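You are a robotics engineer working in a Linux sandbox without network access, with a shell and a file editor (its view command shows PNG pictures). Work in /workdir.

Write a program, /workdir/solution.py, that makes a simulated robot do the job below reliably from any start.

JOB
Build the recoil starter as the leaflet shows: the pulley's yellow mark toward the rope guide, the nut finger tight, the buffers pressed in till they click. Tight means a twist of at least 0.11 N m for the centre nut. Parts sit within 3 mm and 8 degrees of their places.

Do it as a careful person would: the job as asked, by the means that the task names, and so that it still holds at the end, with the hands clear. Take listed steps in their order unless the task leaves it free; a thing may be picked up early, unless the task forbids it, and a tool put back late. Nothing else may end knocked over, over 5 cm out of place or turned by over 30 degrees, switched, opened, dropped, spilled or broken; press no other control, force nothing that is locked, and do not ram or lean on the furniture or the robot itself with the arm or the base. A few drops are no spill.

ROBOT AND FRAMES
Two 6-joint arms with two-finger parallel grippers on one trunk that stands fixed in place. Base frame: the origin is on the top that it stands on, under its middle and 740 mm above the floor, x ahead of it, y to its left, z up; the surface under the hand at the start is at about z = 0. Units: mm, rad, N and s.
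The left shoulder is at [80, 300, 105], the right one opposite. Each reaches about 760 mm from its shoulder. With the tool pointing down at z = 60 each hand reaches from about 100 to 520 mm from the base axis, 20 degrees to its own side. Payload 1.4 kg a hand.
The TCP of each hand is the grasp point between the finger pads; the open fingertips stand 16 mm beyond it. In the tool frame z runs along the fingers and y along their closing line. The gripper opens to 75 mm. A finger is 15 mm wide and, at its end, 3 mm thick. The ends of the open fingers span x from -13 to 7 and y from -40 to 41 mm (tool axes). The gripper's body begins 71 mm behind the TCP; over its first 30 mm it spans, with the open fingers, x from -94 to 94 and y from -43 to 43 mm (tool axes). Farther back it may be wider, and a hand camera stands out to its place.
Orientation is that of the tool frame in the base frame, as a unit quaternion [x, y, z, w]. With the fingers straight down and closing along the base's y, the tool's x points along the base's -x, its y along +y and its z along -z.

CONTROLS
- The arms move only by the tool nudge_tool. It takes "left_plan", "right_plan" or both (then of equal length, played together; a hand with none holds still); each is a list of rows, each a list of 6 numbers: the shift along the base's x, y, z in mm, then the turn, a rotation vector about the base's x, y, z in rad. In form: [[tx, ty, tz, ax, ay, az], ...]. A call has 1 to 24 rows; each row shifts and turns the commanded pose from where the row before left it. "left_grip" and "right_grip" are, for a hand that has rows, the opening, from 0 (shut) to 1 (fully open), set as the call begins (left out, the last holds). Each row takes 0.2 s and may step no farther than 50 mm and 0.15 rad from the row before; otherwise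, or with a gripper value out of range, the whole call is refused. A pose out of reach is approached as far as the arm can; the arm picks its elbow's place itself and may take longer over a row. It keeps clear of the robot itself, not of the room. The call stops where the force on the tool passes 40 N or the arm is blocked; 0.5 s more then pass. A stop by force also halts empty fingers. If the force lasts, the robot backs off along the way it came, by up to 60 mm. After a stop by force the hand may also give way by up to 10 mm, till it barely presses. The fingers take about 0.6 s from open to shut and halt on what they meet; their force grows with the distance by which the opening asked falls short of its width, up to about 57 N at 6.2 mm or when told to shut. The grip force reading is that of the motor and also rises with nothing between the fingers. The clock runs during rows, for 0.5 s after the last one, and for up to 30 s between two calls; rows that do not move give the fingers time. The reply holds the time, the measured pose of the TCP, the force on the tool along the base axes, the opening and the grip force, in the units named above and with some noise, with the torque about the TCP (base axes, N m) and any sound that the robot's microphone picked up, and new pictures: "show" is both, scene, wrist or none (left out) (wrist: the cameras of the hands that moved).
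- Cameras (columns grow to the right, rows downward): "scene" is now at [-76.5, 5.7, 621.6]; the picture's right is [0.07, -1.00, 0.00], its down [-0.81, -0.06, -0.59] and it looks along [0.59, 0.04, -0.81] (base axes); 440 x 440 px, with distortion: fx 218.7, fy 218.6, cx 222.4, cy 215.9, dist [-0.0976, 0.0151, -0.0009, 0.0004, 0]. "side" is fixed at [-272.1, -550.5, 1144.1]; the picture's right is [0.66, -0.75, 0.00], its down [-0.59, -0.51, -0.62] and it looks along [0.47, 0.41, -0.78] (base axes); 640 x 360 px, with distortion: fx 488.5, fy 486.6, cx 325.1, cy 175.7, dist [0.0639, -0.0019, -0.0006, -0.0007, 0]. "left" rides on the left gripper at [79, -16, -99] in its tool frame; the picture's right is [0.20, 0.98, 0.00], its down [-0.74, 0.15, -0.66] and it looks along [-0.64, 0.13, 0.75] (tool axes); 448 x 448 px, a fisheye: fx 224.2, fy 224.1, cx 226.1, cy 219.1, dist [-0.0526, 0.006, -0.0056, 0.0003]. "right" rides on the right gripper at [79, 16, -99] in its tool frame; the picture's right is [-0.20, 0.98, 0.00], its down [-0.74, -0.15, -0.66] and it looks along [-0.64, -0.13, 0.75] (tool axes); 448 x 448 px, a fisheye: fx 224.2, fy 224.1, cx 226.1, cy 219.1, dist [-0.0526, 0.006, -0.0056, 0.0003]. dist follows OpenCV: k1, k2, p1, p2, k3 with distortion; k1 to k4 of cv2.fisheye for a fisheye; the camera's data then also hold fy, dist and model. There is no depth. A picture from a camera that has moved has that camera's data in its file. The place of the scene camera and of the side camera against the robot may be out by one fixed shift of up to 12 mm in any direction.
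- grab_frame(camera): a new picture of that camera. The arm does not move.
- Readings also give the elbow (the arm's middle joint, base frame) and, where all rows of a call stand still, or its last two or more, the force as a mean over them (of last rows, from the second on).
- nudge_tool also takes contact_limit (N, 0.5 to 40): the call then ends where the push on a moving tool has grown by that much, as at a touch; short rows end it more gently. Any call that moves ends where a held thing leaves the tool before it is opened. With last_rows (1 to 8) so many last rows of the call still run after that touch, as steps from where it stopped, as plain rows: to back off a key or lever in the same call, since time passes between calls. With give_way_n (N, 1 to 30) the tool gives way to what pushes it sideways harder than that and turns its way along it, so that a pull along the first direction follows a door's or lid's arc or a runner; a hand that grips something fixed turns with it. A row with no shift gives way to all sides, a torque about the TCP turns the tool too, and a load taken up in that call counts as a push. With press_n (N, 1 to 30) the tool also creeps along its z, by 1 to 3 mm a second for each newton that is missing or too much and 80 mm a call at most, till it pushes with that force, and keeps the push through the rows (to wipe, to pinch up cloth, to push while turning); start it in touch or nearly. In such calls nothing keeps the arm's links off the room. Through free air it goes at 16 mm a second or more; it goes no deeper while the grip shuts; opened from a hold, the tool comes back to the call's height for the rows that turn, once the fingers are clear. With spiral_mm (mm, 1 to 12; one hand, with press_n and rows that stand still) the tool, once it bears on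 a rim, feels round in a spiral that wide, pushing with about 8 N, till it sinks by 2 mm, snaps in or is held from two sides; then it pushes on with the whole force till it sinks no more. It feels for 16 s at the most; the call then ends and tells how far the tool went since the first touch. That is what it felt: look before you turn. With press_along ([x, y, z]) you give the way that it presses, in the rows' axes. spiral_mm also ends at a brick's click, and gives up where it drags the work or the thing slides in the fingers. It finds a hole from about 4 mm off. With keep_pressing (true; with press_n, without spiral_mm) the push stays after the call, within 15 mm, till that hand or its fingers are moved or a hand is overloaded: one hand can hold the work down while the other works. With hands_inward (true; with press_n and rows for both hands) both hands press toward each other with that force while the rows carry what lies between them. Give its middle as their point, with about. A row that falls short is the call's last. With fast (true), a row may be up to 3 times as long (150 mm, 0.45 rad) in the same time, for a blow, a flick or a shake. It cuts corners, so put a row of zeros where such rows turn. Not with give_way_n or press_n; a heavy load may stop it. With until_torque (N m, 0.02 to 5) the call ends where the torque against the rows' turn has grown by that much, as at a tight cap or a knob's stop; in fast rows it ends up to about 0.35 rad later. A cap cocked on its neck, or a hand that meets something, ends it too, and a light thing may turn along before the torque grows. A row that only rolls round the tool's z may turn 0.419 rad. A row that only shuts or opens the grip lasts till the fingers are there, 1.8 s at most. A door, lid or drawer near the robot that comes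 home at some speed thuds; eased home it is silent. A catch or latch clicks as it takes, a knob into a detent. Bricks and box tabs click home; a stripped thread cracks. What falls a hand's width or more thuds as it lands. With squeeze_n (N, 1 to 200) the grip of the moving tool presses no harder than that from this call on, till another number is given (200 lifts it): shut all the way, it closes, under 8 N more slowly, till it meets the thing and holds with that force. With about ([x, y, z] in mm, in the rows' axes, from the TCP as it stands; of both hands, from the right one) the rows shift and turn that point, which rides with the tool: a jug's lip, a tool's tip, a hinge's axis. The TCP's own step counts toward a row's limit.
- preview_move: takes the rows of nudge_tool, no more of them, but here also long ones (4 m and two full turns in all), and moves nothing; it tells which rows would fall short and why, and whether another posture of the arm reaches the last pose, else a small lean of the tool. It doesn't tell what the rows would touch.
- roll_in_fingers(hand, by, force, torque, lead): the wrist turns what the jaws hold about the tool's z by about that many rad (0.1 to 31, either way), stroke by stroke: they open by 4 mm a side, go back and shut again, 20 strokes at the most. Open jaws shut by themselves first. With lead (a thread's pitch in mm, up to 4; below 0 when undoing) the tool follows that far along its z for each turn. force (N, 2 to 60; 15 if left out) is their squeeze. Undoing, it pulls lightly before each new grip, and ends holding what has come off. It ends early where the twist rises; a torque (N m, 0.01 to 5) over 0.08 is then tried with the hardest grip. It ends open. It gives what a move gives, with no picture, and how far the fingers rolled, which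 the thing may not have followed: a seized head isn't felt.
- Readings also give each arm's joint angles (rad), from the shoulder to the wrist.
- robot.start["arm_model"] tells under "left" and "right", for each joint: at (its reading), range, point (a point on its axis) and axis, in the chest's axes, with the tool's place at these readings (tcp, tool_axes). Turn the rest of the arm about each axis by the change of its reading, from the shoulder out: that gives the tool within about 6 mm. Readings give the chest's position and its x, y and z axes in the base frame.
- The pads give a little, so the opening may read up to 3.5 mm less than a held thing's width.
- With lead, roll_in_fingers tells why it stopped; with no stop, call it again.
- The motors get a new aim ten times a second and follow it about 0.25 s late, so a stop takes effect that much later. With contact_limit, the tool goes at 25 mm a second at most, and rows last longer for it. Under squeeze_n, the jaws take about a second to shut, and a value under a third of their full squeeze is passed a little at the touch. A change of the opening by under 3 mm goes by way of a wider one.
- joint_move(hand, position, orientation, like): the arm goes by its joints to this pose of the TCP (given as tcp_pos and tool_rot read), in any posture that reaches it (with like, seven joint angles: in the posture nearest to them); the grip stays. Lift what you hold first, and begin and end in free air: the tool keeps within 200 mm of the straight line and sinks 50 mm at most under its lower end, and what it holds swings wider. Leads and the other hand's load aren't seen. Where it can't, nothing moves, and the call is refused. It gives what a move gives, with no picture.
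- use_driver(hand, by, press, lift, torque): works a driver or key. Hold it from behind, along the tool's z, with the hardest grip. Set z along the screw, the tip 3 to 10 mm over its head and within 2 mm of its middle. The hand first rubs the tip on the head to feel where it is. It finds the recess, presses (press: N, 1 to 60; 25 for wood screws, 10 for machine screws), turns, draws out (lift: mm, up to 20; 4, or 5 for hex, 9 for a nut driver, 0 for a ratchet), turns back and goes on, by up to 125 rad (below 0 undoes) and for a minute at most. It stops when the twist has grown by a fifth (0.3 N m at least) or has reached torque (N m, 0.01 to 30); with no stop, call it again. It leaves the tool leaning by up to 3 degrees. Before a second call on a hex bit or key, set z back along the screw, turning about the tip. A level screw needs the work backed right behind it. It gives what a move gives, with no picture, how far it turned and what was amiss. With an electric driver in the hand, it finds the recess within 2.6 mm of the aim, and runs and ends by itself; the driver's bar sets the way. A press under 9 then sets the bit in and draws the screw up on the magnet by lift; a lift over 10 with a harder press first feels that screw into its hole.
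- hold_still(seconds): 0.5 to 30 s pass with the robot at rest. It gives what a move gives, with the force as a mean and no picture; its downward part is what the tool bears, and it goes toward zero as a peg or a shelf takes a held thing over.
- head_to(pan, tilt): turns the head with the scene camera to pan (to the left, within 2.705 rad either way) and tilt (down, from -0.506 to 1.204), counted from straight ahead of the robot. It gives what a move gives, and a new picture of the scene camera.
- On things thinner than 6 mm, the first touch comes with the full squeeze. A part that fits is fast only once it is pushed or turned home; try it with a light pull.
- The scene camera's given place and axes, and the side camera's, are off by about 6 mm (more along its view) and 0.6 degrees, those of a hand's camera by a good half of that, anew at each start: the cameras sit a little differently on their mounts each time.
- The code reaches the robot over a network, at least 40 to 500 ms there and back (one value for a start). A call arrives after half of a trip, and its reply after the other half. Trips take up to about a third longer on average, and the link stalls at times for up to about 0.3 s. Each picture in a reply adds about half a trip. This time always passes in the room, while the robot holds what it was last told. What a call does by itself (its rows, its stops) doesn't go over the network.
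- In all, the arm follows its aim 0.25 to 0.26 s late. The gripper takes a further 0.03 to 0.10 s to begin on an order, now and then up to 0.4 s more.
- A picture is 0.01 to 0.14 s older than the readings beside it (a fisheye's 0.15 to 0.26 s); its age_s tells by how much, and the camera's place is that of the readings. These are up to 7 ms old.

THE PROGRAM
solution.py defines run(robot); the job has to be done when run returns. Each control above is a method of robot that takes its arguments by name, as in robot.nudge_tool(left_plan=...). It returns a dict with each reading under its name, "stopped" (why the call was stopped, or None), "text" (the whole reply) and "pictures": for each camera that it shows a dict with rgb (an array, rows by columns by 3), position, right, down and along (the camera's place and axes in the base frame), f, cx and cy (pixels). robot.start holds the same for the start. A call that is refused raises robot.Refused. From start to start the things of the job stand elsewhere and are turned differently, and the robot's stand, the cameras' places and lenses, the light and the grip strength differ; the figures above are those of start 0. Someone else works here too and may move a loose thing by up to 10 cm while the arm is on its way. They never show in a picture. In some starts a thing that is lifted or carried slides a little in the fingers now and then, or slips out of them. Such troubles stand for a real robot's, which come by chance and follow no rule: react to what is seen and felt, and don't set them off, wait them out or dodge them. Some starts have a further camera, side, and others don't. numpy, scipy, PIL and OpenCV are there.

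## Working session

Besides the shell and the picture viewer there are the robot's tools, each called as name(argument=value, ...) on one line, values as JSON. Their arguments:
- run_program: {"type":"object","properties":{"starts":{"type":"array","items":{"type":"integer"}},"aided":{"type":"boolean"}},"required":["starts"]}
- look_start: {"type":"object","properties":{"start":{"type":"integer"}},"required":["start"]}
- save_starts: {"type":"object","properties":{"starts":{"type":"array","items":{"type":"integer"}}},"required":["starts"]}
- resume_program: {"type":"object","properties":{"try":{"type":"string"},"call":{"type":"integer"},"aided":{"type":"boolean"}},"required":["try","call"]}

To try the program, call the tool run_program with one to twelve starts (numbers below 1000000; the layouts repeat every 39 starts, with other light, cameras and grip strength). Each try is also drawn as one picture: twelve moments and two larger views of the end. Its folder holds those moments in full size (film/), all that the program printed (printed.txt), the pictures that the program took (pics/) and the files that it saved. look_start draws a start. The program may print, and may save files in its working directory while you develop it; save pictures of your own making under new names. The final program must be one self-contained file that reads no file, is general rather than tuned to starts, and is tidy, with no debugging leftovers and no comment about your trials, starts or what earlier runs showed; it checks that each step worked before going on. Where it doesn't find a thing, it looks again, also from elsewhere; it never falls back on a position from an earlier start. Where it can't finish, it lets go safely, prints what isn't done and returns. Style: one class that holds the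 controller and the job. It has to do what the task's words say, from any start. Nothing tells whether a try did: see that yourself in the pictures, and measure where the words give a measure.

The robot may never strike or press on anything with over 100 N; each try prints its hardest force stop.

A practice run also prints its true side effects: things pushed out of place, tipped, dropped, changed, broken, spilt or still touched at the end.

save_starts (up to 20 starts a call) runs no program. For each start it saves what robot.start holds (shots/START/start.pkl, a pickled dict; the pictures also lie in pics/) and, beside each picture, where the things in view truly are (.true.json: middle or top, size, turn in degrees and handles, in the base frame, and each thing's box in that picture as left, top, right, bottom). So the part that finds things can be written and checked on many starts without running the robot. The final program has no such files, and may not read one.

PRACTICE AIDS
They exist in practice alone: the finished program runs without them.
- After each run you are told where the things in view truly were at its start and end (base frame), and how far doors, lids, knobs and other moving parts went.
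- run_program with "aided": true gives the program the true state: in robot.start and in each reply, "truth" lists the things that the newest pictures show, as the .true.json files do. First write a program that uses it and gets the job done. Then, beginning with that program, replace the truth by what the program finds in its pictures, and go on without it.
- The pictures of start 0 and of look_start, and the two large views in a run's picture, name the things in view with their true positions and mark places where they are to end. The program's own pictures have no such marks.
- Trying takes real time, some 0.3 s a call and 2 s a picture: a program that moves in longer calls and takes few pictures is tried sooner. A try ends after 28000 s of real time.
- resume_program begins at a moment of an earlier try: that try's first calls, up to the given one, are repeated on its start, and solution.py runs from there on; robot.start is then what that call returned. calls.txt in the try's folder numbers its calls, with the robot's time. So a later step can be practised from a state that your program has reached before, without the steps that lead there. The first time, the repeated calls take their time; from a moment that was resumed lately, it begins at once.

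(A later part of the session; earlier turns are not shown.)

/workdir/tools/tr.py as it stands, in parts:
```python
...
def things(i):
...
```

```bash
cd /workdir && cat src/n_handling.py
```

```text
    def nearer_hand(self, point):
        return min(HANDS, key=lambda hand: abs(np.linalg.norm((point - arm_base(hand))[:2]) - 250) - 40 * (hand == self.working))

    def views_of(self, point, distance, rolls=(-0.9, 0.9), hand=None):
        """Close pictures of a point from two sides."""
        hand, views = hand or self.nearer_hand(point), []
        for roll in sorted(rolls, key=lambda roll: abs(roll - posture_of(hand, self.tool(hand))[5])):
            for more, pitch in itertools.product((0, 30, 70), (0.1, 0.4)):
                pose = self.viewpoint(hand, point, distance + more, pitch, 0, roll)
                if clearances(self.room(hand), hand_balls(FULL_GAP), pose).min() > 14 and self.try_travel(hand, pose):
                    views.append(self.look(hand))
                    break
        return [self.place_view(view) for view in views]

    def loose(self, kind):
        return [t for t in self.things if t.kind == kind and t.pose is not None and not t.fitted]

    def fitted(self, kind):
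        return [t for t in self.things if t.kind == kind and t.fitted]

    def on_shaft(self, pose):
        return np.linalg.norm(pose[:2, 3] - self.housing[:2, 3]) < 5

    def in_housing(self, pose):
        return abs(carry(inverse(self.housing), pose[:3, 3])[:2]).max() < 70

    def lift(self, thing):
        return max(HOVER, STUD_TOP + 12 - carry(thing.pose, BODY[thing.kind].corners)[:, 2].min()) if self.on_shaft(thing.pose) else HOVER

    def locate(self, kind):
        """A loose part of that kind, just now seen from close by; the one last handled, if it can be found."""
        near, self.clue = self.clue, None
        for attempt in range(6):
            known = sorted(self.loose(kind), key=lambda t: (not self.in_housing(t.pose), -t.score))
            if near is None and known:
                near = middle_of(kind, known[0].pose)
            if near is None:
                self.search(kind, attempt)
                continue
            near = np.r_[near[:2], min(near[2], ground(near, self.floors()) + 20)]
            self.take_stock(self.views_of(near, 45 + 0.5 * BODY[kind].radius + 10 * attempt), kind)
            for thing in sorted(self.loose(kind), key=lambda t: np.linalg.norm(middle_of(kind, t.pose) - near)):
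                if thing.fresh and np.linalg.norm((middle_of(kind, thing.pose) - near)[:2]) < 45:
                    DEBUG('located', kind, thing.score, middle_of(kind, thing.pose), 'tilt', tilt_of(thing.pose) / DEG, TRUE(self, kind))
                    return thing
            if len(self.loose(kind)) + len(self.fitted(kind)) < KIND[kind].count:
                self.take_stock(self.views_of(near, 140, (-1.7, 0, 1.7)), kind)
            near = None
        raise Trouble(f"no {kind} is to be found")

    def search(self, kind, attempt):
        """Looks over the whole bench again; in the end also under the baffle."""
        if attempt > 2 and kind != "baffle" and self.loose("baffle"):
            self.clue = spot = middle_of("baffle", self.loose("baffle")[0].pose)
            self.transfer(self.locate("baffle"), [])
            self.take_stock(self.views_of(spot, 90), kind)
        for hand in sorted(HANDS, key=lambda hand: hand != self.working):
            if not self.loose(kind):
                views = self.views_of(carry(self.housing, FLOOR * Z), 130, [attempt % 3 - 1], hand)
                self.take_stock(views + self.survey(hand, views, 7, 120 + 50 * (attempt % 2)), kind)

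    # ------------------------------------------------------------ planning

    def free_spots(self, thing):
        """Clear spots on the bench: near the thing, between the arms, and handy for each arm."""
        points = carry(self.housing, grid((-340, -250), (340, 130), 15.0, 8.0).reshape(-1, 3))
        clear = distances(self.room(None, [thing]), points)[1:].min(0) - BODY[thing.kind].radius
        left, right = (np.linalg.norm((points - arm_base(hand))[:, :2], axis=1) for hand in HANDS)
        between, spots = np.maximum(left, right), []
        cramped = np.where(clear > 8, 3 * np.maximum(75 - clear, 0), np.inf)
        for way in (np.linalg.norm(points - thing.pose[:3, 3], axis=1), between, between, abs(left - 280), abs(right - 280)):
            best = np.argmin(way + cramped)
            if np.isfinite(cramped[best]):
                spots.append(points[best] * [1, 1, 0])
                cramped[np.linalg.norm(points - points[best], axis=1) < 50] = np.inf
        return spots

    def base(self, kind):
        return self.fitted("pulley")[0].pose if kind == "pawl" else self.housing

    def seats(self, thing):
        """The poses in which such a part is fitted, as far as no other one is there."""
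        seats = [self.base(thing.kind) @ seat for seat in SEATS[thing.kind]]
        others = [t for t in self.fitted(thing.kind) + self.loose(thing.kind) if t is not thing]
        return [seat for seat in seats if all(extent(seat, t.pose, 0) > 8 for t in others)]

    def ledges(self, thing):
        """Where a pawl can lie to be taken by its ends: on its back across a corner of the housing's plate."""
        poses = [shift(*(PLATE - 5.5) * corner, PLATE_TOP) @ turn(angle * DEG * Z) @ PAWL_ON_BACK @ shift(5, -4, -3.3)
                 for corner in CORNERS for angle in range(5, 360, 10) if thing.kind == "pawl"]
        return [self.housing @ pose for pose in poses if (abs(carry(pose, (-7, 17.3, 4))[:2]) - PLATE).max() > 3]

    def plan(self, thing, seats):
        """The first of the transfers that bring a thing to one of the seats or, with none, to another spot."""
        kind, room, turns = thing.kind, self.room(None, [thing]), symmetries(thing.kind)
        holds = list(itertools.product(HANDS, GRASPS[kind]))
        in_part = np.array([turns @ grasp.pose for grasp in GRASPS[kind]])
        places, tools, costs, gaps = [], ([], []), ([], []), {}

        def add(pose, role):
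            places.append((pose, role))
            lift, margin = (self.lift(thing), 0.02) if len(places) == 1 else (max(HOVER, (KIND[kind].entry + 12) * (role == "seat")), 0.05)
            for k, poses in enumerate((pose @ in_part, leaving(kind, role, pose, pose @ in_part))):
                tools[k].append(np.vstack([poses, poses]))
                cost = np.vstack([strain(hand, poses, lift, self.error[hand], margin) for hand in HANDS])
                cost += [[grasp.cost * (4 if role == "seat" else 1) if k else TRANSFER] for _, grasp in holds]
                steep = tools[k][-1][..., 2, 2] < (-0.6 if kind == "pawl" else -0.7)
                costs[k].append(np.where(steep & (k == 1 or role != "seat"), cost, np.inf))

        def search(goals):
            least = [np.array([cost.min(1) for cost in side]) for side in costs]
            while True:
                total, chain = cheapest_chain(*least, goals)
                steps = [(k, place, hold, costs[k][place][hold].argmin())
                         for source, hold, target in chain for k, place in enumerate((source, target))]
                unchecked = [step for step in steps if step not in gaps]
                if not unchecked:
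                    return total, steps
                for k, place, hold, way in unchecked:
                    cost, gaps[k, place, hold, way] = crowding(room, tools[k][place][hold, way], holds[hold][1].width, k)
                    costs[k][place][hold, way] += cost
                    least[k][place, hold] = costs[k][place][hold].min()

        thing.pose = settled(kind, thing.pose, self.floors(kind))
        add(thing.pose, "bench")
        for role, poses in (("seat", seats), ("ledge", seats and self.ledges(thing))):
            for pose in poses:
                add(pose, role)
        goals = range(1, len(seats) + 1)
        total, steps = search(goals) if seats else (np.inf, [])
        if total > (len(steps) + 1) * TRANSFER * 0.8:
            for spot, rest in itertools.product(self.free_spots(thing), KIND[kind].stands):
                for yaw in headings(kind, rest, 30 * DEG):
                    add(resting(kind, rest, yaw, spot), "bench")
            total, steps = search(goals or [k for k, (pose, _) in enumerate(places) if extent(pose, thing.pose, 0) > 40 + BODY[kind].radius])
        DEBUG('plan', kind, round(total, 1), [(holds[h][0][0], int(p), places[p][1][0], int(h) % len(in_part), (posture_of(holds[h][0], tools[k][p][h, w])[3:] / DEG).round().astype(int).tolist(), gaps[k, p, h, w]) for k, p, h, w in steps])
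        if not steps:
            raise NoWay(f"there is no way to take the {kind}")
        (_, _, hold, way), (_, place, _, other_way) = steps[:2]
        hand, grasp = holds[hold]
        spin = turns[other_way] @ inverse(turns[way])
        return SimpleNamespace(hand=hand, grasp=turns[way] @ grasp.pose, width=grasp.width, gaps=[gaps[step] for step in steps[:2]],
                               target=tools[1][place][hold, other_way] @ inverse(turns[way] @ grasp.pose),
                               rest=places[place][0] @ spin, role=places[place][1], base=self.base(kind))

    # ------------------------------------------------------------ handling

    def others(self, *without):
        """What can hide a part in a close picture."""
        return [(body, self.housing) for body in (HOUSING, SHAFT, RING)] + [
            (BODY[t.kind], t.pose) for t in self.things if t.fitted and not any(t is other for other in without)]

    def grip(self, thing, way):
        """Takes hold of a thing. Gives the pose in which a last look has shown it."""
        hand, body = way.hand, BODY[thing.kind]
        self.travel(hand, shift(z=HOVER) @ thing.pose @ way.grasp, way.gaps[0])
        view = self.look(hand)
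        from_above = unit(view.pose[:3, 3] - thing.pose[:3, 3])[2] > 0.4
        doubt = spread(2, 2, 0.3, 0.3, 0.3, 2) if from_above else spread(1, 1, 0.8, 0.3, 0.3, 1)
        seen = max((fit(body, shift(x, y) @ thing.pose, [view], doubt, (5, 4, 3, 2, 1.5), self.others(thing), thing.pose)
                    for x, y in [(0, 0), *2 * np.array(CORNERS)]), key=lambda f: f.score)
        DEBUG('hover', seen.score, seen.count, step_between(thing.pose, seen.pose) / UNITS)
        if seen.score < 0.5 * thing.score:
            raise Trouble(f"the {thing.kind} is no longer in its place")
        self.descend(hand, seen.pose @ way.grasp, (15, 8), np.clip((way.gaps[0] - way.width) / 7, 0.7, 2))
        self.descend(hand, seen.pose @ way.grasp, (0,), 2.5)
        in_tool = inverse(self.tool(hand)) @ seen.pose
        self.set_gap(hand, 0, squeeze_n=SQUEEZE)
        DEBUG('gripped', self.gap(hand), self.reply[hand + '_grip_force'], step_between(inverse(way.grasp), in_tool) / UNITS)
        in_tool[1, 3] = inverse(way.grasp)[1, 3]
        if not max(way.width - 4.5, 1) < self.gap(hand) < way.width + 2:
            self.let_go(hand, way.gaps[0])
            raise Trouble(f"the fingers have missed the {thing.kind}")
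        self.held = SimpleNamespace(part=thing, hand=hand, pose=in_tool, gap=self.gap(hand), width=way.width)
        return seen.pose

    def swing(self, hand, pose, grasp, angle, **options):
        """Takes the tool round the axis of a part that stands in that pose."""
        angles = np.linspace(0, angle, int(abs(angle) / 0.14) + 2)[1:]
        return self.send(hand, [self.to_read(hand, pose @ turn(a * Z) @ grasp) for a in angles], **options)

    def twist(self, thing, seat):
        """Turns a part, without lifting it, till it stands as the seat does."""
        way = self.plan(thing, [seat])
        if way.role != "seat":
            raise NoWay(f"there is no way to turn the {thing.kind}")
        pose = self.grip(thing, way)
        angle = step_between(thing.pose, seat)[5]
        self.swing(way.hand, pose, way.grasp, angle)
        self.move_with_pawls(thing, thing.pose @ turn(angle * Z))
        self.let_go(way.hand, way.gaps[1])
        self.look(way.hand)

    def rise(self, hand, height):
        self.move(hand, within_reach(hand, posture_of(hand, shift(z=height) @ self.tool(hand)), 0.01, self.error[hand]), stride=10)

    def let_go(self, hand, gap):
        self.held = None
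        self.set_gap(hand, gap)
        self.rise(hand, HOVER)

    def check_hold(self):
        """Looks how the part lies in the fingers."""
        held = self.held
        view = self.look(held.hand)
        in_tool = SimpleNamespace(**vars(view))
        back = inverse(view.tool)
        in_tool.pose, in_tool.blockers = back @ view.pose, [(body, back @ pose) for body, pose in view.blockers]
        seen = fit_in_hand(held.part.kind, held.pose, in_tool, [(body, back @ pose) for body, pose in self.others(held.part)])
        DEBUG('in hand', seen.score, seen.count, step_between(held.pose, seen.pose) / UNITS, 'gap', self.gap(held.hand))
        held.pose = seen.pose
        return view

    def set_down(self, way):
        """Lays the held part on the bench or, with more care, on a ledge."""
        hand, thing = way.hand, self.held.part
        goal = way.target @ inverse(self.held.pose)
        self.travel(hand, shift(z=HOVER) @ goal)
        if way.role == "ledge":
            goal = self.check_hold().drift @ way.target @ inverse(self.held.pose)
            self.descend(hand, goal, (12, 4), 0.8)
        else:
            self.descend(hand, goal, (6,), 4)
        self.move(hand, shift(z=self.lower(hand, goal, 0)) @ goal)
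        self.let_go(hand, way.gaps[1])
        thing.pose, self.clue = way.rest, middle_of(thing.kind, way.rest)

    def put_away(self):
        """After a step that has failed: lays a held part down where it came from or on a free spot, and lifts the hand."""
        held = self.held
        if not held or self.gap(held.hand) < 1:
            if held:
                held.part.pose = None
            if self.working:
                self.let_go(self.working, max(self.gap(self.working), 24))
            return
        hand, thing = held.hand, held.part
        poses = [thing.pose] * (not self.in_housing(thing.pose))
        poses += [resting(thing.kind, thing.pose - shift(*thing.pose[:3, 3]) + np.eye(4), yaw, spot)
                  for spot in self.free_spots(thing) for yaw in np.arange(0, 360, 30) * DEG]
        if self.in_housing(self.tool(hand)):
            self.rise(hand, max(TRAVEL_HEIGHT - self.tool(hand)[2, 3], 0))
        for pose in poses:
            tool = pose @ inverse(held.pose)
            cost, gap = crowding(self.room(None, [thing]), shift(z=2) @ tool, held.width, True)
            if np.isfinite(cost + strain(hand, tool, HOVER, self.error[hand], 0.01)):
                self.set_down(SimpleNamespace(hand=hand, role="bench", target=pose, rest=pose, gaps=(gap, gap)))
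                return
        raise NoWay(f"there is no place to lay down the {thing.kind}")

    def insert(self, way):
        """Lowers the held part into its seat, trying beside it where it is held up, and lets go of it there."""
        hand, thing = way.hand, self.held.part
        kind, height = thing.kind, KIND[thing.kind].entry
        self.travel(hand, shift(z=height + 16) @ way.target @ inverse(self.held.pose))
        tried, clicks = 0, self.clicks
        for _ in FEELERS:
            if tried % 2 == 0:
                target = self.check_hold().drift @ self.base(kind) @ inverse(way.base) @ way.target
            goal = shift(*FEELERS[tried]) @ target @ inverse(self.held.pose)
            self.descend(hand, goal, (height + 7, height + 2.5), 0.6)
            reached = self.lower(hand, goal, 0 if kind == "pawl" else -3)
            DEBUG('insert', kind, *FEELERS[tried], reached)
            home = reached < 2.5
            if kind == "buffer" and reached < 5:
                for push in (13, 18, 24, 32):
                    if self.clicks == clicks:
                        self.move(hand, shift(z=reached - push) @ goal, stride=4)
                reached = -self.lag(hand, goal)[2]
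                home = self.clicks > clicks or (reached < 2.5 and tried > 1)
                DEBUG('pressed', reached, self.clicks - clicks)
            self.move(hand, shift(z=reached + (1 if home else 12)) @ goal, stride=6)
            if home:
                thing.pose = self.base(kind) @ inverse(way.base) @ way.rest
                self.clue = middle_of(kind, thing.pose)
                self.let_go(hand, way.gaps[1])
                return
            tried, height = (tried + 1) * (reached > height - 5), reached
        raise Trouble(f"the {kind} does not go into its place")

    def wrench_way(self, nut):
        """The grasp with which the nut can be turned farthest, and the headings of the nut between which that is."""
        room, yaws, options = self.room(None, [nut]), np.arange(0, 720, 5) * DEG, []
        for hand, grasp in itertools.product(HANDS, GRASPS["nut"][:len(SLANTS)]):
            tools = np.array([self.housing @ SEATS["nut"][0] @ turn(yaw * Z) @ grasp.pose for yaw in yaws])
            easy = strain(hand, tools, HOVER, self.error[hand], 0.1) < 0.9
            easy &= self.joints(hand, tools)[:, 3] < PITCH_LIMIT
            easy[easy] = [clearances(room, hand_balls(26), tool).min() > 1 for tool in tools[easy]]
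            for (run,) in patches(easy)[:1]:
                options.append((grasp.cost * 5 - min((np.ptp(yaws[run]) - INCH) // FLAT, 3) - 0.3 * (hand == self.working),
                                SimpleNamespace(hand=hand, grasp=grasp.pose, width=grasp.width, gaps=(26, 26), span=yaws[run[[0, -1]]])))
        DEBUG('wrench', sorted((round(float(c), 2), w.hand, int(np.ptp(w.span) / DEG)) for c, w in options)[:2])
        return min(options, key=lambda option: option[0])[1]

    def twisting(self, hand):
        """The mean torque against a clockwise turn."""
        readings = []
        for _ in range(3):
            self.send(hand, [])
            readings.append(self.reply[hand + "_torque"][2])
        return np.mean(readings)

    def tighten(self, nut):
        """Runs the nut down its thread, stroke by stroke, and inches on from where it binds till it is tight."""
        way = self.wrench_way(nut)
        hand, (end, start) = way.hand, way.span
        flats = heading(nut.pose[:, 0]) - heading(self.housing[:, 0])
        yaw, height = start - (start - flats) % FLAT, min(middle_of("nut", nut.pose)[2] - 6 - NUT_SEAT, THREAD)
        nut.pose = self.housing @ shift(z=NUT_SEAT + max(height, 0)) @ turn(yaw * Z)
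        axis = shift(*(self.grip(nut, way) - nut.pose)[:2, 3]) @ self.housing
        self.held, frictions, binding = None, [], False

        def standing(press=0.0):
            return axis @ shift(z=NUT_SEAT + max(height, 0) - press) @ turn(yaw * Z)

        while height > -0.5 * THREAD:
            if yaw - end < INCH:
                self.move(hand, standing() @ way.grasp, gap=way.gaps[0], rest=2)
                back = (start - yaw) // FLAT * FLAT
                self.swing(hand, standing(), way.grasp, back)
                yaw += back
                self.trim(hand, self.lag(hand, standing() @ way.grasp))
                self.move(hand, standing() @ way.grasp, gap=0, rest=5)
            if self.gap(hand) < 10:
                raise Trouble("the fingers have lost the nut")
            turned, guard = (-INCH, {}) if binding else (end - yaw, {"until_torque": TIGHT})
            stopped = self.swing(hand, standing(3), way.grasp, turned, squeeze_n=200, **guard)
            if stopped:
                now = heading((inverse(axis) @ self.tool(hand) @ inverse(way.grasp))[:, 0])
                turned = wrapped(now - yaw - turned / 2) + turned / 2
            yaw, height = yaw + turned, height + LEAD * min(turned, -0.3) / (2 * np.pi)
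            torque = self.twisting(hand) if binding else self.reply[hand + "_torque"][2]
            twist = torque - np.median(frictions or [0.04])
            DEBUG('stroke', stopped, turned / DEG, height, 'gap', self.gap(hand), twist, self.reply[hand + '_wrist_force'], self.lag(hand, standing() @ way.grasp) / UNITS)
            if binding and twist > TIGHT - 0.02:
                self.move(hand, self.tool(hand))
                self.let_go(hand, way.gaps[1])
                nut.pose, self.tight = standing(), True
                return
            if not (binding or stopped):
                frictions.append(torque)
            binding = bool(stopped) or twist > 0.3 * TIGHT
        raise Trouble("the nut does not get tight")
```

```bash
cd /workdir && cat src/p_job.py src/z_main.py mains/full.py tools/debug_head.py; cat tools/rv.py tools/why.py tools/ed.py tools/dev.py
```

```text
    # ------------------------------------------------------------ the job

    def transfer(self, thing, seats):
        """Takes a thing one stage toward one of the seats or, with none, to another spot."""
        way = self.plan(thing, seats)
        self.grip(thing, way)
        self.rise(way.hand, self.lift(thing))
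        if way.role == "seat":
            self.insert(way)
        else:
            self.set_down(way)

    def neighbours(self, thing):
        """The other loose parts, nearest first, each with the distance of its middle from the thing, seen from above."""
        room, found = room_of([(BULK[thing.kind], thing.pose)]), []
        for other in (t for kind in SEATS for t in self.loose(kind) if t is not thing and not self.in_housing(t.pose)):
            plumb = np.linspace(middle_of(other.kind, other.pose) * [1, 1, 0], top_of(other.kind, other.pose), 12)
            found.append((distances(room, plumb).min() - 60 * (other.kind == "baffle"), other))
        return sorted(found, key=lambda pair: pair[0])

    def set_aside(self, other, thing):
        self.clue = middle_of(other.kind, other.pose)
        spot = middle_of(thing.kind, thing.pose)
        self.transfer(self.locate(other.kind), [])
        self.clue = spot

    def advance(self, thing):
        """Moves a part on toward its seat, after clearing away what lies on it or leaves the fingers no room."""
        neighbours = self.neighbours(thing)
        for distance, other in neighbours:
            if distance < 5 and BODY[other.kind].radius < BODY[thing.kind].radius:
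                with contextlib.suppress(NoWay):
                    return self.set_aside(other, thing)
        try:
            return self.transfer(thing, self.seats(thing))
        except NoWay:
            for distance, other in neighbours:
                if distance < 70 and not self.held:
                    with contextlib.suppress(NoWay):
                        return self.set_aside(other, thing)
            raise

    def misfit(self, thing):
        """The free seat nearest to a thing, in the thing's own symmetry, and the step from there to the thing."""
        seat = min((seat @ spin for seat in self.seats(thing) for spin in symmetries(thing.kind)),
                   key=lambda pose: extent(pose, thing.pose, 5))
        return seat, step_between(seat, thing.pose)

    def fit_next(self, kind):
        """Looks at a loose part of that kind. Counts it as fitted if it sits right, and otherwise does what it needs next."""
        DEBUG(CK(self))
        thing = self.locate(kind)
        seat, off = self.misfit(thing)
        DEBUG('   misfit', kind, off / UNITS)
        if np.linalg.norm(off[:2]) > 2.6 or not -4 - THREAD * (kind == "nut") < off[2] < 2 or np.linalg.norm(off[3:5]) > 7 * DEG:
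            self.advance(thing)
        elif kind == "nut" and not (self.tight and off[2] < 2 - THREAD):
            self.tighten(thing)
        elif kind in ("pulley", "pawl") and abs(off[5]) > 3.5 * DEG:
            self.twist(thing, seat)
        elif KIND[kind].order > 4 or abs(off[5]) < 10 * DEG:
            thing.pose, thing.fitted = seat @ turn(off[5] * Z), True
        else:
            self.advance(thing)

    def true_pulley(self):
        """Turns the pulley back if work on it has turned its mark away from the notch."""
        for pulley in self.fitted("pulley"):
            seat = self.housing @ SEATS["pulley"][0]
            if abs(step_between(seat, pulley.pose)[5]) > 3 * DEG:
                self.views_of(top_of("pulley", seat), 60, [0.0])
                if abs(step_between(seat, pulley.pose)[5]) > 2.5 * DEG:
                    with contextlib.suppress(NoWay):
                        self.twist(pulley, seat)

    def fit_all(self, kind):
        troubles = 0
        for _ in range(12 * KIND[kind].count):
            if len(self.fitted(kind)) == KIND[kind].count:
                return
            try:
                self.fit_next(kind)
                if kind in ("pawl", "bush", "retainer", "nut"):
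                    self.true_pulley()
            except Trouble as trouble:
                DEBUG('TROUBLE', trouble)
                troubles += 1
                if troubles > 3 + KIND[kind].count:
                    raise trouble
                self.recover()
        raise Trouble(f"the {kind} does not come to sit right")

    def recover(self):
        for _ in range(3):
            with contextlib.suppress(Trouble):
                return self.put_away()
        raise Trouble("the hand cannot be freed")

    def prepare(self):
        """Calibrates both arms on the housing and finds the parts."""
        for hand in HANDS:
            self.park(hand, 0)
            self.park(hand)
        first, views = self.find_housing(), []
        for hand in (first, OTHER[first]):
            views += self.calibrate(hand)
            views += self.survey(hand, views, 7, 170)
        views = [self.place_view(view) for view in views]
        DEBUG(SURVEY(self, views))
        self.find_leaflet(views)
        self.take_stock(views)
        self.find_clutter(views)

    def assemble(self):
        for kind in SEATS:
            self.fit_all(kind)
            if kind == "pawl" and not self.fitted("bush"):
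                for pawl in self.fitted(kind):
                    pawl.fitted = False
                self.fit_all(kind)

    def run(self):
        try:
            self.prepare()
            self.assemble()
        except (Trouble, self.robot.Refused) as trouble:
            missing = [kind for kind in SEATS if len(self.fitted(kind)) < KIND[kind].count]
            print(f"Not finished: {trouble}. Still to be fitted: {', '.join(missing)}.")
            with contextlib.suppress(Trouble):
                self.recover()
        if self.working:
            with contextlib.suppress(Trouble):
                self.park(self.working)


def run(robot):
    StarterBuilder(robot).run()

def run(robot):
    R, b, resumed = begin(robot)
    if resumed: b.prepare = lambda: None
    try: b.run()
    except Exception: print(traceback.format_exc()[-700:]); DEBUG(traceback.format_exc())
    DEBUG('END', [(t.kind, t.fitted) for t in b.things if not t.fitted], 'cpu', time.process_time())
import pickle, time, traceback, glob, os
np.set_printoptions(precision=2, suppress=True, linewidth=200)
UNITS = np.array([1, 1, 1, DEG, DEG, DEG])
CALLS = [0, 0, 0.0]
_LOG = [None]
NAME={'spring cassette':'cassette','spring cover disc':'disc','rope pulley':'pulley','pawl':'pawl','friction bush':'bush','pawl retainer':'retainer','centre nut':'nut','rope guide':'guide','air baffle':'baffle','corner buffer':'buffer','shim board':'shim board','starter parts board':'parts board'}
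def DEBUG(*a):
    if _LOG[0] is None:
        print(*a)
    else:
        print('[c%d p%d t%.0f]' % tuple(CALLS), *[('%.2f' % x if isinstance(x, float) else x) for x in a], file=_LOG[0], flush=True)
class Spy:
    def __init__(s, robot):
        s.r = robot; s.start = robot.start; s.Refused = robot.Refused; s.last_truth = robot.start.get('truth'); _LOG[0] = open('log.txt', 'w'); s.raw = open('raw.txt', 'w')
    def __getattr__(s, name):
        def f(**k):
            o = getattr(s.r, name)(**k); CALLS[0] += 1; CALLS[1] += len(o.get('pictures') or {}); CALLS[2] = o.get('time_s', CALLS[2])
            s.last_truth = o.get('truth')
            print('#', CALLS[0], name, {a: (np.round(np.sum(b, 0), 2).tolist(), len(b)) if 'plan' in a else b for a, b in k.items()}, file=s.raw); print(o.get('text'), file=s.raw, flush=True)
            return o
        return f
def pack(v):
    d = {k: x for k, x in vars(v).items() if k not in ('blockers', 'rgb')}; d['png'] = cv2.imencode('.png', v.rgb)[1]; return d
def unpack(d):
    v = SimpleNamespace(**d); v.rgb = cv2.imdecode(v.png, 1); del v.png
    v.blockers = [(FINGER[side], v.tool @ shift(y=side * v.gap / 2)) for side in (-1, 1)]; return v
def CK(b, tag=''):
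    state = {k: x for k, x in vars(b).items() if k not in ('robot', 'reply', 'snapshot', 'views', 'prepare')}
    pickle.dump(dict(state=state, calls=list(CALLS)), open('ck_%d_%.1f.pkl' % (CALLS[0], CALLS[2]), 'wb'))
    return 'CK %s cpu %.0f' % (tag, time.process_time())
def begin(robot):
    """A spied builder; on a resumed run, with the state of the newest checkpoint of that moment."""
    R = Spy(robot); t = robot.start['time_s']; b = StarterBuilder(R)
    if t > 0:
        import base64, zlib; f = min(SAVED, key=lambda k: abs(k - t)); S = pickle.loads(zlib.decompress(base64.b64decode(SAVED[f])))
        vars(b).update(S['state']); CALLS[:] = S['calls']; DEBUG('resumed', f)
    snap = b.snapshot
    def snapshot(h):
        v = snap(h); v.truth = R.last_truth; v.call = CALLS[0]
        with open('views.pkl', 'ab') as o:
            d = pack(v); d['png'] = cv2.imencode('.webp', v.rgb, [cv2.IMWRITE_WEBP_QUALITY, 101])[1] if 0 else None
            d.update(n=len(R.shots), housing=b.housing); pickle.dump(d, o)
        R.shots.append(v); return v
    R.shots = []; b.snapshot = snapshot
    return R, b, t > 0
def TRUE(b, kind):
    return [(t['centre'], t['yaw'], t['tilt']) for t in (getattr(b.robot, 'last_truth', None) or []) if NAME.get(t['name']) == kind]
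def SURVEY(b, V):
    pickle.dump(dict(views=[pack(v) for v in V], state={k: x for k, x in vars(b).items() if k not in ('robot', 'reply', 'snapshot', 'prepare')}), open('survey.pkl', 'wb'))
    return 'survey saved'
from dev import *
from PIL import Image
def rdir(run,start): return '/workdir/runs/%03d_start%d'%(run,start)
def views(run,start,lo=0,hi=10**9):
    d=rdir(run,start); out=[]; f=open(d+'/views.pkl','rb')
    files=sorted([p for p in glob.glob(d+'/pics/*.png') if '_left' in p or '_right' in p],key=lambda p:int(os.path.basename(p).split('_')[0]))
    while True:
        try: out.append(SimpleNamespace(**pickle.load(f)))
        except EOFError: break
    files=files[len(files)-len(out):]; out=[v for v in out if lo<=v.call<=hi]
    for v in out:
        v.rgb=np.array(Image.open(files[v.n]).convert('RGB')); del v.png
        v.blockers=[(FINGER[s],v.tool@shift(y=s*v.gap/2)) for s in(-1,1)]
    return out
def state(run,start,call=None):
    fs=sorted(glob.glob(rdir(run,start)+'/ck_*'),key=lambda p:int(p.split('ck_')[1].split('_')[0]))
    if call is not None: fs=[p for p in fs if int(p.split('ck_')[1].split('_')[0])<=call] or fs[:1]
    from fake import Fake
    b=StarterBuilder(Fake(start%39)); vars(b).update(pickle.load(open(fs[-1],'rb'))['state'])
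    for h in HANDS: b.robot.r[h+'_tcp_pos']=b.command[h][:3,3]+b.bias[h]; b.robot.r[h+'_tool_rot']=Rotation.from_matrix(b.command[h][:3,:3]).as_quat()
    b.reply=b.robot.r; return b
from rv import *
def why(b,t):
    room=b.room(None,[t]); print(t.kind,middle_of(t.kind,t.pose),'axes',t.pose[:3,1],t.pose[:3,2],'low',carry(t.pose,BODY[t.kind].corners)[:,2].min())
    for h in HANDS:
        out=[]
        for j,g in enumerate(GRASPS[t.kind]):
            T=t.pose@symmetries(t.kind)@g.pose; T=T[T[:,2,2]<-0.6]
            if not len(T): continue
            s=strain(h,T,25,b.error[h],0.02); T=T[np.isfinite(s)]
            if not len(T): out.append('%d-'%j); continue
            c=max((min((clearances(room,hand_balls(round(g.width+5)),shift(z=u)@x) for u in(1.5,8,18)),key=min) for x in T),key=min)
            out.append('%d:%.1f/%.1f@%d'%(j,s.min(),c.min(),c.argmin()))
        print('  ',h,*out)
import re,glob
def rep(old,new,count=1):
    hits=[f for f in sorted(glob.glob('/workdir/src/*.py')) if old in open(f).read()]
    assert len(hits)==1,(hits,old[:80])
    s=open(hits[0]).read(); assert count==0 or s.count(old)==count,(s.count(old),old[:80]); open(hits[0],'w').write(s.replace(old,new))
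def span(name):
    for f in sorted(glob.glob('/workdir/src/*.py')):
        s=open(f).read(); m=re.search(r'^( *)def '+name+r'\(',s,re.M)
        if m:
            e=re.compile(r'^ {0,%d}[^ \n]'%len(m.group(1)),re.M).search(s,m.end())
            return f,s,m.start(),e.start() if e else len(s),len(m.group(1))
    raise KeyError(name)
def setdef(name,text):
    f,s,a,b,ind=span(name); text=text.strip('\n')
    open(f,'w').write(s[:a]+(text+('\n\n' if ind else '\n\n\n') if text else '')+s[b:])
def after(name,text):
    f,s,a,b,ind=span(name); open(f,'w').write(s[:b]+text.strip('\n')+('\n\n' if ind else '\n\n\n')+s[b:])
if __name__=='__main__':
    import sys
    for n in sys.argv[1:]:
        f,s,a,b,_=span(n); print(s[a:b].rstrip()+'\n')
import sys,glob,pickle,os
sys.path.insert(0,'/workdir/tools')
_src=''.join(open(f).read() for f in sorted(glob.glob('/workdir/src/[a-y]_*.py'))); open('/tmp/allsrc.py','w').write(_src); exec(compile(_src,'/tmp/allsrc.py','exec'))
exec(open('/workdir/tools/debug_head.py').read())
import cam
from cam import save,lab
def overlay(view,body,pose,half=None,n=300,others=(),extra=()):
    c=pixels(view,carry(pose,body.middle))
    if half is None: half=max(12,1.15*np.abs(pixels(view,carry(pose,body.corners))-c).max())
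    s=n/(2*half); M=np.array([[s,0,n/2-s*c[0]],[0,s,n/2-s*c[1]]])
    im=cv2.warpAffine(view.rgb,M,(n,n),flags=cv2.INTER_CUBIC)
    im=np.ascontiguousarray((255*(im/255.)**0.75).astype(np.uint8))
    for b,p in [(body,pose)]+list(extra):
        e=b.edges[outline(view,b,p,others)]
        for u in pixels(view,carry(p,e[:,0])): cv2.circle(im,tuple(np.int32((u*s+M[:,2])*16)),10,(0,255,255),-1,cv2.LINE_AA,4)
    return im
def ringfit(body,poses,views,key=None,reach=2):
    G={}
    for v,pose in zip(views,poses):
        i=outline(v,body,pose); e=body.edges[i]
        if len(e)<4: continue
        uv,nm,g=drawn(v,e,pose); off,cl=edge_offsets(v,uv,nm,reach,body.colour); g=g@pose[:3,:3]
        for ee,gg,o,c,pt in zip(e,g,off,cl,body.painted[i]):
            out=unit((ee[2]+ee[3])*[1,1,0]) if not pt else ee[3]
            k=(key(ee[0]) if key else round(float(np.hypot(*ee[0,:2])),0),'side' if abs(ee[1,2])>0.3 else str(round(ee[0,2],1)),'paint' if pt else '')
            G.setdefault(k,[]).append((gg@out,gg[2],o,c))
    for k in sorted(G):
        a=np.array(G[k]); w=a[:,3].copy()
        if len(a)<8: continue
        for it in range(8):
            H=a[:,:2].T@(a[:,:2]*w[:,None])+np.eye(2)*0.5; x=np.linalg.solve(H,a[:,:2].T@(a[:,2]*w)); r=a[:,2]-a[:,:2]@x; w=a[:,3]/(1+(r/0.6)**2)
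        print('  ',k,len(a),'out,z',x,'clear %.2f med %.2f'%(a[:,3].mean(),np.median(abs(r))))
```

```bash
cd /workdir && ./sm 34 && cat tools/fake.py tools/sv.py tools/hv.py tools/tr.py py && ls runs/034_start1 | head -30 && ls runs/034_start1/pics | wc -l && df -h /workdir | tail -1
```

```text
0: cas@78:s dis@119:s pul@157:s paw@195:l<205 missed pawl>lsls<300 hand's way>s<321 hand's way>s<343 hand's way>s<363 hand's way>s<383 hand's way> END c388 p81 left=12  cpu 116.41
1: cas@75:ssssss<267 missed cassette>ss<323 missed cassette>s<338 missed cassette>s<353 missed cassette>s<368 missed cassette> END c371 p68 left=16  cpu 91.44
3: END c41 p15 left=16  cpu 8.23
6: cas@74:ss<118 missed cassette>s<132 hand's way>s<147 hand's way>s<161 hand's way>s<177 hand's way> END c180 p48 left=16  cpu 63.34
7: cas@74:s<79 cassette gone>bs dis@155:s pul@195:s paw@233:lssls<339 hand's way>ss<414 no bush is to be found><420 no bush is to be found><426 no bush is to be found><432 no bush is to be found><438 no bush is to be found> END c441 p100 left=11  cpu 122.76
10: cas@78:s dis@118:s<126 missed disc>s pul@172:s paw@215:ls<246 pawl gone>s<261 pawl gone>s<275 pawl gone>s<289 pawl gone>s<303 pawl gone>s<317 pawl gone> END c321 p72 left=13  cpu 102.44
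12: cas@78:s dis@117:s pul@159:s paw@197:ls...l<283 pawl gone>l<299 pawl gone>X!X!X!X! END c324 p69 left=12  cpu 93.09
16: cas@72:s dis@120:s pul@171:s. paw@219:lsX buf@273:b paw@291:X!X!X!X!X!X nut@335:X! END c338 p86 left=12  cpu 114.60
21: cas@76:s dis@119:s pul@159:s paw@197:ls..ls..... pul@365:s paw@381:ss pul@418:s paw@432:ss<452 pawl gone> bus@463:s ret@528:s nut@562:X!X!X!X!X! END c594 p130 left=9  cpu 134.32
27: cas@76:s dis@118:s pul@153:s paw@196:ls<232 hand's way>s<247 hand's way>s<262 hand's way>ls.slls<419 hand's way>l pul@445:s paw@470:l<483 hand's way>l<511 hand's way> END c518 p106 left=12  cpu 162.92
31: cas@78:s<78 there is no clear way>s<85 there is no clear way>s<92 there is no clear way>s<99 there is no clear way>s<106 there is no clear way> END c110 p39 left=16  cpu 60.46
34: cas@77:ssss<195 missed cassette>ss<255 missed cassette>sss<347 missed cassette>s<362 missed cassette>ss END c444 p73 left=16  cpu 99.58
from dev import *
class Fake:
    class Refused(Exception): pass
    def __init__(s,i): s.start=pickle.load(open(f'/workdir/shots/{i}/start.pkl','rb')); s.r=dict(s.start); s.n=0
    def nudge_tool(s,**k):
        for h in HANDS:
            T=shift(*s.r[h+'_tcp_pos']); T[:3,:3]=Rotation.from_quat(s.r[h+'_tool_rot']).as_matrix()
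            for r in k.get(h+'_plan',[]): T=stepped(T,np.array(r)); s.n+=1; assert leeway(backward(h,T))>0
            s.r[h+'_tcp_pos']=T[:3,3].tolist(); s.r[h+'_tool_rot']=Rotation.from_matrix(T[:3,:3]).as_quat().tolist()
        s.r['stopped']=None; return s.r
from dev import *
from tr import things
SV=[0,1,2,3,6,12,16,21,26,27,31,33]
NAME={'spring cassette':'cassette','spring cover disc':'disc','rope pulley':'pulley','pawl':'pawl','friction bush':'bush','pawl retainer':'retainer','centre nut':'nut','rope guide':'guide','air baffle':'baffle','corner buffer':'buffer','shim board':'shim board','starter parts board':'parts board'}
def loadsv(i,f=None):
    S=pickle.load(open(f or f'data/sv{i}.pkl','rb'))
    class R: start=pickle.load(open(f'shots/{i%39}/start.pkl','rb'))
    b=StarterBuilder(R); vars(b).update({k:v for k,v in S['state'].items() if k in('error','sightings','mount','housing','bias')}); return b,[unpack(d) for d in S['views']]
def compare(b,T,show=True):
    T=[t for t in T if t['name'] in NAME]; A=[];B=[]
    def near(t,f=lambda p:p):
        c=[(np.linalg.norm(f(middle_of(x.kind,x.pose))[:2]-t['centre'][:2]),k) for k,x in enumerate(b.things) if x.kind==NAME[t['name']] and x.pose is not None]
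        return b.things[min(c)[1]] if c and min(c)[0]<35 else None
    for t in T:
        x=near(t)
        if x: A.append(middle_of(x.kind,x.pose)[:2]); B.append(t['centre'][:2])
    M=cv2.estimateAffinePartial2D(np.float32(A),np.float32(B),ransacReprojThreshold=3)[0]; f=lambda p:np.r_[M@np.r_[p[:2],1],p[2]]; out=[]
    for t in T:
        x=near(t,f); k=NAME[t['name']]
        if not x: out.append('MISS-%s%s'%(k,[round(y.score,2) for y in b.things if y.kind==k and y.pose is not None])); continue
        d=f(middle_of(k,x.pose))-t['centre']; ti=tilt_of(x.pose)/DEG; tt=t['tilt']
        if KIND[k].reversible: ti,tt=min(ti,180-ti),min(tt,180-tt)
        dy=wrapped(heading(x.pose[:,0])+heading(M[:,0])-t['yaw']*DEG,2*np.pi/KIND[k].order)/DEG if tt<10 and KIND[k].order<24 else 0
        bad=np.linalg.norm(d)>3 or abs(ti-tt)>4 or abs(dy)>4
        out.append('%s%02d'%(k[:3],x.score*100)+('<%s t%.0f/%d y%.0f>'%(d.round().astype(int),ti,tt,dy) if bad else ''))
    return ' '.join(out)
if __name__=='__main__':
    import dev; dev._LOG[0]=open('v/log.txt','w')
    for i in map(int,sys.argv[1:]) if sys.argv[1:] else SV:
        b,V=loadsv(i); t=time.time(); DEBUG('START',i); b.find_leaflet(V); b.take_stock(V); print(i,'%.0fs'%(time.time()-t),compare(b,things(i%39)),flush=True)
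# ./py tools/hv.py RUN START call...   crops round the fingertips
from rv import *
r,s=int(sys.argv[1]),int(sys.argv[2]); C=[int(c) for c in sys.argv[3:]]; half=float(os.environ.get('H',45)); n=int(os.environ.get('N',250))
ims=[]
for v in views(r,s,min(C),max(C)):
    if v.call in C or len(C)==2:
        c=pixels(v,carry(v.tool,[0,0,float(os.environ.get('Z',16))])); k=n/2/half
        im=cv2.warpAffine(v.rgb,np.array([[k,0,n/2-k*c[0]],[0,k,n/2-k*c[1]]]),(n,n),flags=cv2.INTER_CUBIC)
        im=np.ascontiguousarray((255*(im/255.)**0.75).astype(np.uint8)); cv2.putText(im,str(v.call),(3,14),0,0.5,(255,255,0)); ims.append(im)
while len(ims)>5 and len(ims)%5: ims.append(0*ims[0])
Image.fromarray(np.vstack([np.hstack(ims[i:i+5]) for i in range(0,len(ims),5)])).save('v/a.png')
import json, pickle, numpy as np
def things(i):
    T={}
    for c in ['scene','left','right','side']:
        try:
            for t in json.load(open(f'/workdir/shots/{i}/pics/000_{c}.true.json'))['things']:
                T[(t['name'],tuple(t.get('centre',())))]=t
        except FileNotFoundError: pass
    return [T[k] for k in sorted(T)]
#!/bin/bash
cd /workdir; OMP_NUM_THREADS=1 OPENBLAS_NUM_THREADS=1 PYTHONPATH=$PYTHONPATH:/workdir/tools exec python3 "$@"
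calls.txt
ck_116_271.7.pkl
ck_152_334.8.pkl
ck_186_391.6.pkl
ck_221_444.8.pkl
ck_255_494.7.pkl
ck_269_520.0.pkl
ck_311_581.6.pkl
ck_325_612.1.pkl
ck_340_641.9.pkl
ck_355_672.0.pkl
ck_70_153.5.pkl
film
film.png
log.txt
pics
printed.txt
raw.txt
solution.py
survey.pkl
views.pkl
144
/dev/vda        252G  3.1G   79G   4% /
```

```bash
cd /workdir; ./py -c "
from tr import *
for t in things(1): print({k:v for k,v in t.items() if k!='box'})
" | cut -c1-230; W=150 ./lg 34 1 70 | grep -v '] pulley\|lower\|CK' | head -30
```

```text
{'name': 'air baffle', 'centre': [437.0, -356.0, 8.0], 'size': [132.0, 132.0, 15.0], 'yaw': 93.0, 'tilt': 0, 'foot_top_z': [0.0, 15.0]}
{'name': 'centre nut', 'centre': [459.0, -184.0, 6.0], 'size': [14.0, 16.0, 12.0], 'yaw': -116.0, 'tilt': 0, 'foot_top_z': [0.0, 12.0]}
{'name': 'corner buffer', 'centre': [116.0, -496.0, 11.0], 'size': [19.0, 19.0, 21.0], 'yaw': 31.0, 'tilt': 0, 'foot_top_z': [0.0, 21.0]}
{'name': 'corner buffer', 'centre': [221.0, -236.0, 11.0], 'size': [19.0, 19.0, 21.0], 'yaw': -9.0, 'tilt': 0, 'foot_top_z': [0.0, 21.0]}
{'name': 'corner buffer', 'centre': [460.0, -87.0, 11.0], 'size': [19.0, 19.0, 21.0], 'yaw': -54.0, 'tilt': 0, 'foot_top_z': [0.0, 21.0]}
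{'name': 'corner buffer', 'centre': [507.0, -191.0, 11.0], 'size': [19.0, 19.0, 21.0], 'yaw': -135.0, 'tilt': 0, 'foot_top_z': [0.0, 21.0]}
{'name': 'friction bush', 'centre': [369.0, -360.0, 7.0], 'size': [20.0, 20.0, 9.0], 'yaw': -106.0, 'tilt': 19, 'foot_top_z': [-1.0, 16.0]}
{'name': 'pawl', 'centre': [128.0, -213.0, 4.0], 'size': [12.0, 24.0, 17.0], 'yaw': -83.0, 'tilt': 90, 'foot_top_z': [-3.0, 12.0]}
{'name': 'pawl', 'centre': [136.0, -118.0, 4.0], 'size': [12.0, 24.0, 17.0], 'yaw': 92.0, 'tilt': 90, 'foot_top_z': [-3.0, 12.0]}
{'name': 'pawl retainer', 'centre': [336.0, 211.0, 6.0], 'size': [48.0, 48.0, 11.0], 'yaw': -176.0, 'tilt': 0, 'foot_top_z': [0.0, 11.0]}
{'name': 'rope guide', 'centre': [254.0, 154.0, 9.0], 'size': [20.0, 15.0, 18.0], 'yaw': 104.0, 'tilt': 0, 'foot_top_z': [0.0, 18.0]}
{'name': 'rope pulley', 'centre': [546.0, 136.0, 13.0], 'size': [84.0, 84.0, 26.0], 'yaw': -102.0, 'tilt': 0, 'foot_top_z': [0.0, 26.0]}
{'name': 'spring cassette', 'centre': [407.0, 71.0, 6.0], 'size': [59.0, 52.0, 11.0], 'yaw': 119.0, 'tilt': 0, 'foot_top_z': [0.0, 11.0]}
{'name': 'spring cover disc', 'centre': [230.0, 34.0, 19.0], 'size': [52.0, 52.0, 2.0], 'yaw': -83.0, 'tilt': 0, 'foot_top_z': [18.0, 20.0]}
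{'name': 'starter leaflet', 'centre': [639.0, -150.0, 133.0], 'size': [420.0, 193.0, 265.0], 'yaw': -88.0, 'tilt': 0, 'foot_top_z': [0.0, 265.0]}
{'name': 'starter parts board', 'centre': [275.0, -385.0, 12.0], 'size': [180.0, 112.0, 24.0], 'yaw': -90.0, 'tilt': 0, 'foot_top_z': [0.0, 24.0]}
[c70] survey saved
[c70] leaflet 0.69 [-7.9 6.04 0.39 0.66 -0.08 1.69]
[c70] clutter [630.81 402.5 ] [108. 96.] 0.00
[c70] clutter [ 268.27 -650.6 ] [ 84.85 127.28] 0.00
[c70] clutter [-14.62 -3.86] [54.13 29.42] 1.00
[c70] clutter [ 43.09 -300.76] [16.97 16.97] 1.00
[c75] located cassette 0.60 [413.27 63.66 4.21] tilt 0.40 [([407,71,6],119,0)]
[c75] misfit cassette [ 70.68 225.78 -23.81 -0.5 0.23 -151.45]
[c75] plan cassette 3.50 [('r',0,'b',26,[0,0,108],64),('r',1,'s',26,[0,0,-68],64)]
[c80] hover 0.40 178 [ 0.55 0.1 -0.38 -0.05 -0.21 1.86]
[c85] gripped 50.00 33.10 [ 0.19 0.03 -0.27 -0. 0.33 -0.28]
[c90] in hand 0.33 158 [-1.23 -0.13 -0.36 -0.52 -0.29 -0.02] gap 50.00
[c113] insert cassette 0.00 0.00 0.29
[c120] located cassette 0.42 [ 344.92 -161.82 26.58] tilt 0.92 [([340,-164,28],-92,0)]
[c120] misfit cassette [ -0.02 -0.02 -1.43 -1.34 -0.21 166.85]
[c120] plan cassette 3.50 [('r',0,'b',56,[0,0,-81],64),('r',1,'s',56,[0,0,96],64)]
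[c123] hover 0.31 136 [-0.26 -0.26 -0.1 0.05 0.05 0.17]
[c127] gripped 50.70 33.10 [-0.38 -0.59 0.89 0.49 0.18 -0.2 ]
[c131] in hand 0.34 167 [-0.43 -0.18 0.13 -0.47 1.04 0.15] gap 50.70
[c149] insert cassette 0.00 0.00 1.39
[c157] located cassette 0.37 [ 347.76 -167.29 28.09] tilt 1.39 [([339,-157,29],102,4)]
[c157] misfit cassette [ 0.4 -0.35 0.16 1.44 -0.23 63.03]
[c157] plan cassette 3.50 [('r',0,'b',38,[0,0,99],64),('r',1,'s',38,[0,0,39],64)]
[c160] hover 0.43 145 [-0.77 1.05 0.15 0.09 0.06 0.09]
[c164] gripped 51.10 32.80 [ 0.27 -0.01 0.22 -0.54 -0.07 -0.18]
[c167] in hand 0.32 175 [-0.59 -0.41 -0.39 0.47 -1.49 -0.11] gap 51.10
[c183] insert cassette 0.00 0.00 0.32
[c191] located cassette 0.36 [ 346.91 -168.2 29.91] tilt 1.16 [([343,-158,29],38,4)]
[c191] misfit cassette [ 0.01 -0.76 1.91 0.53 -1.08 52.71]
[c191] plan cassette 3.50 [('r',0,'b',20,[0,0,-38],64),('r',1,'s',20,[0,0,-88],64)]
```

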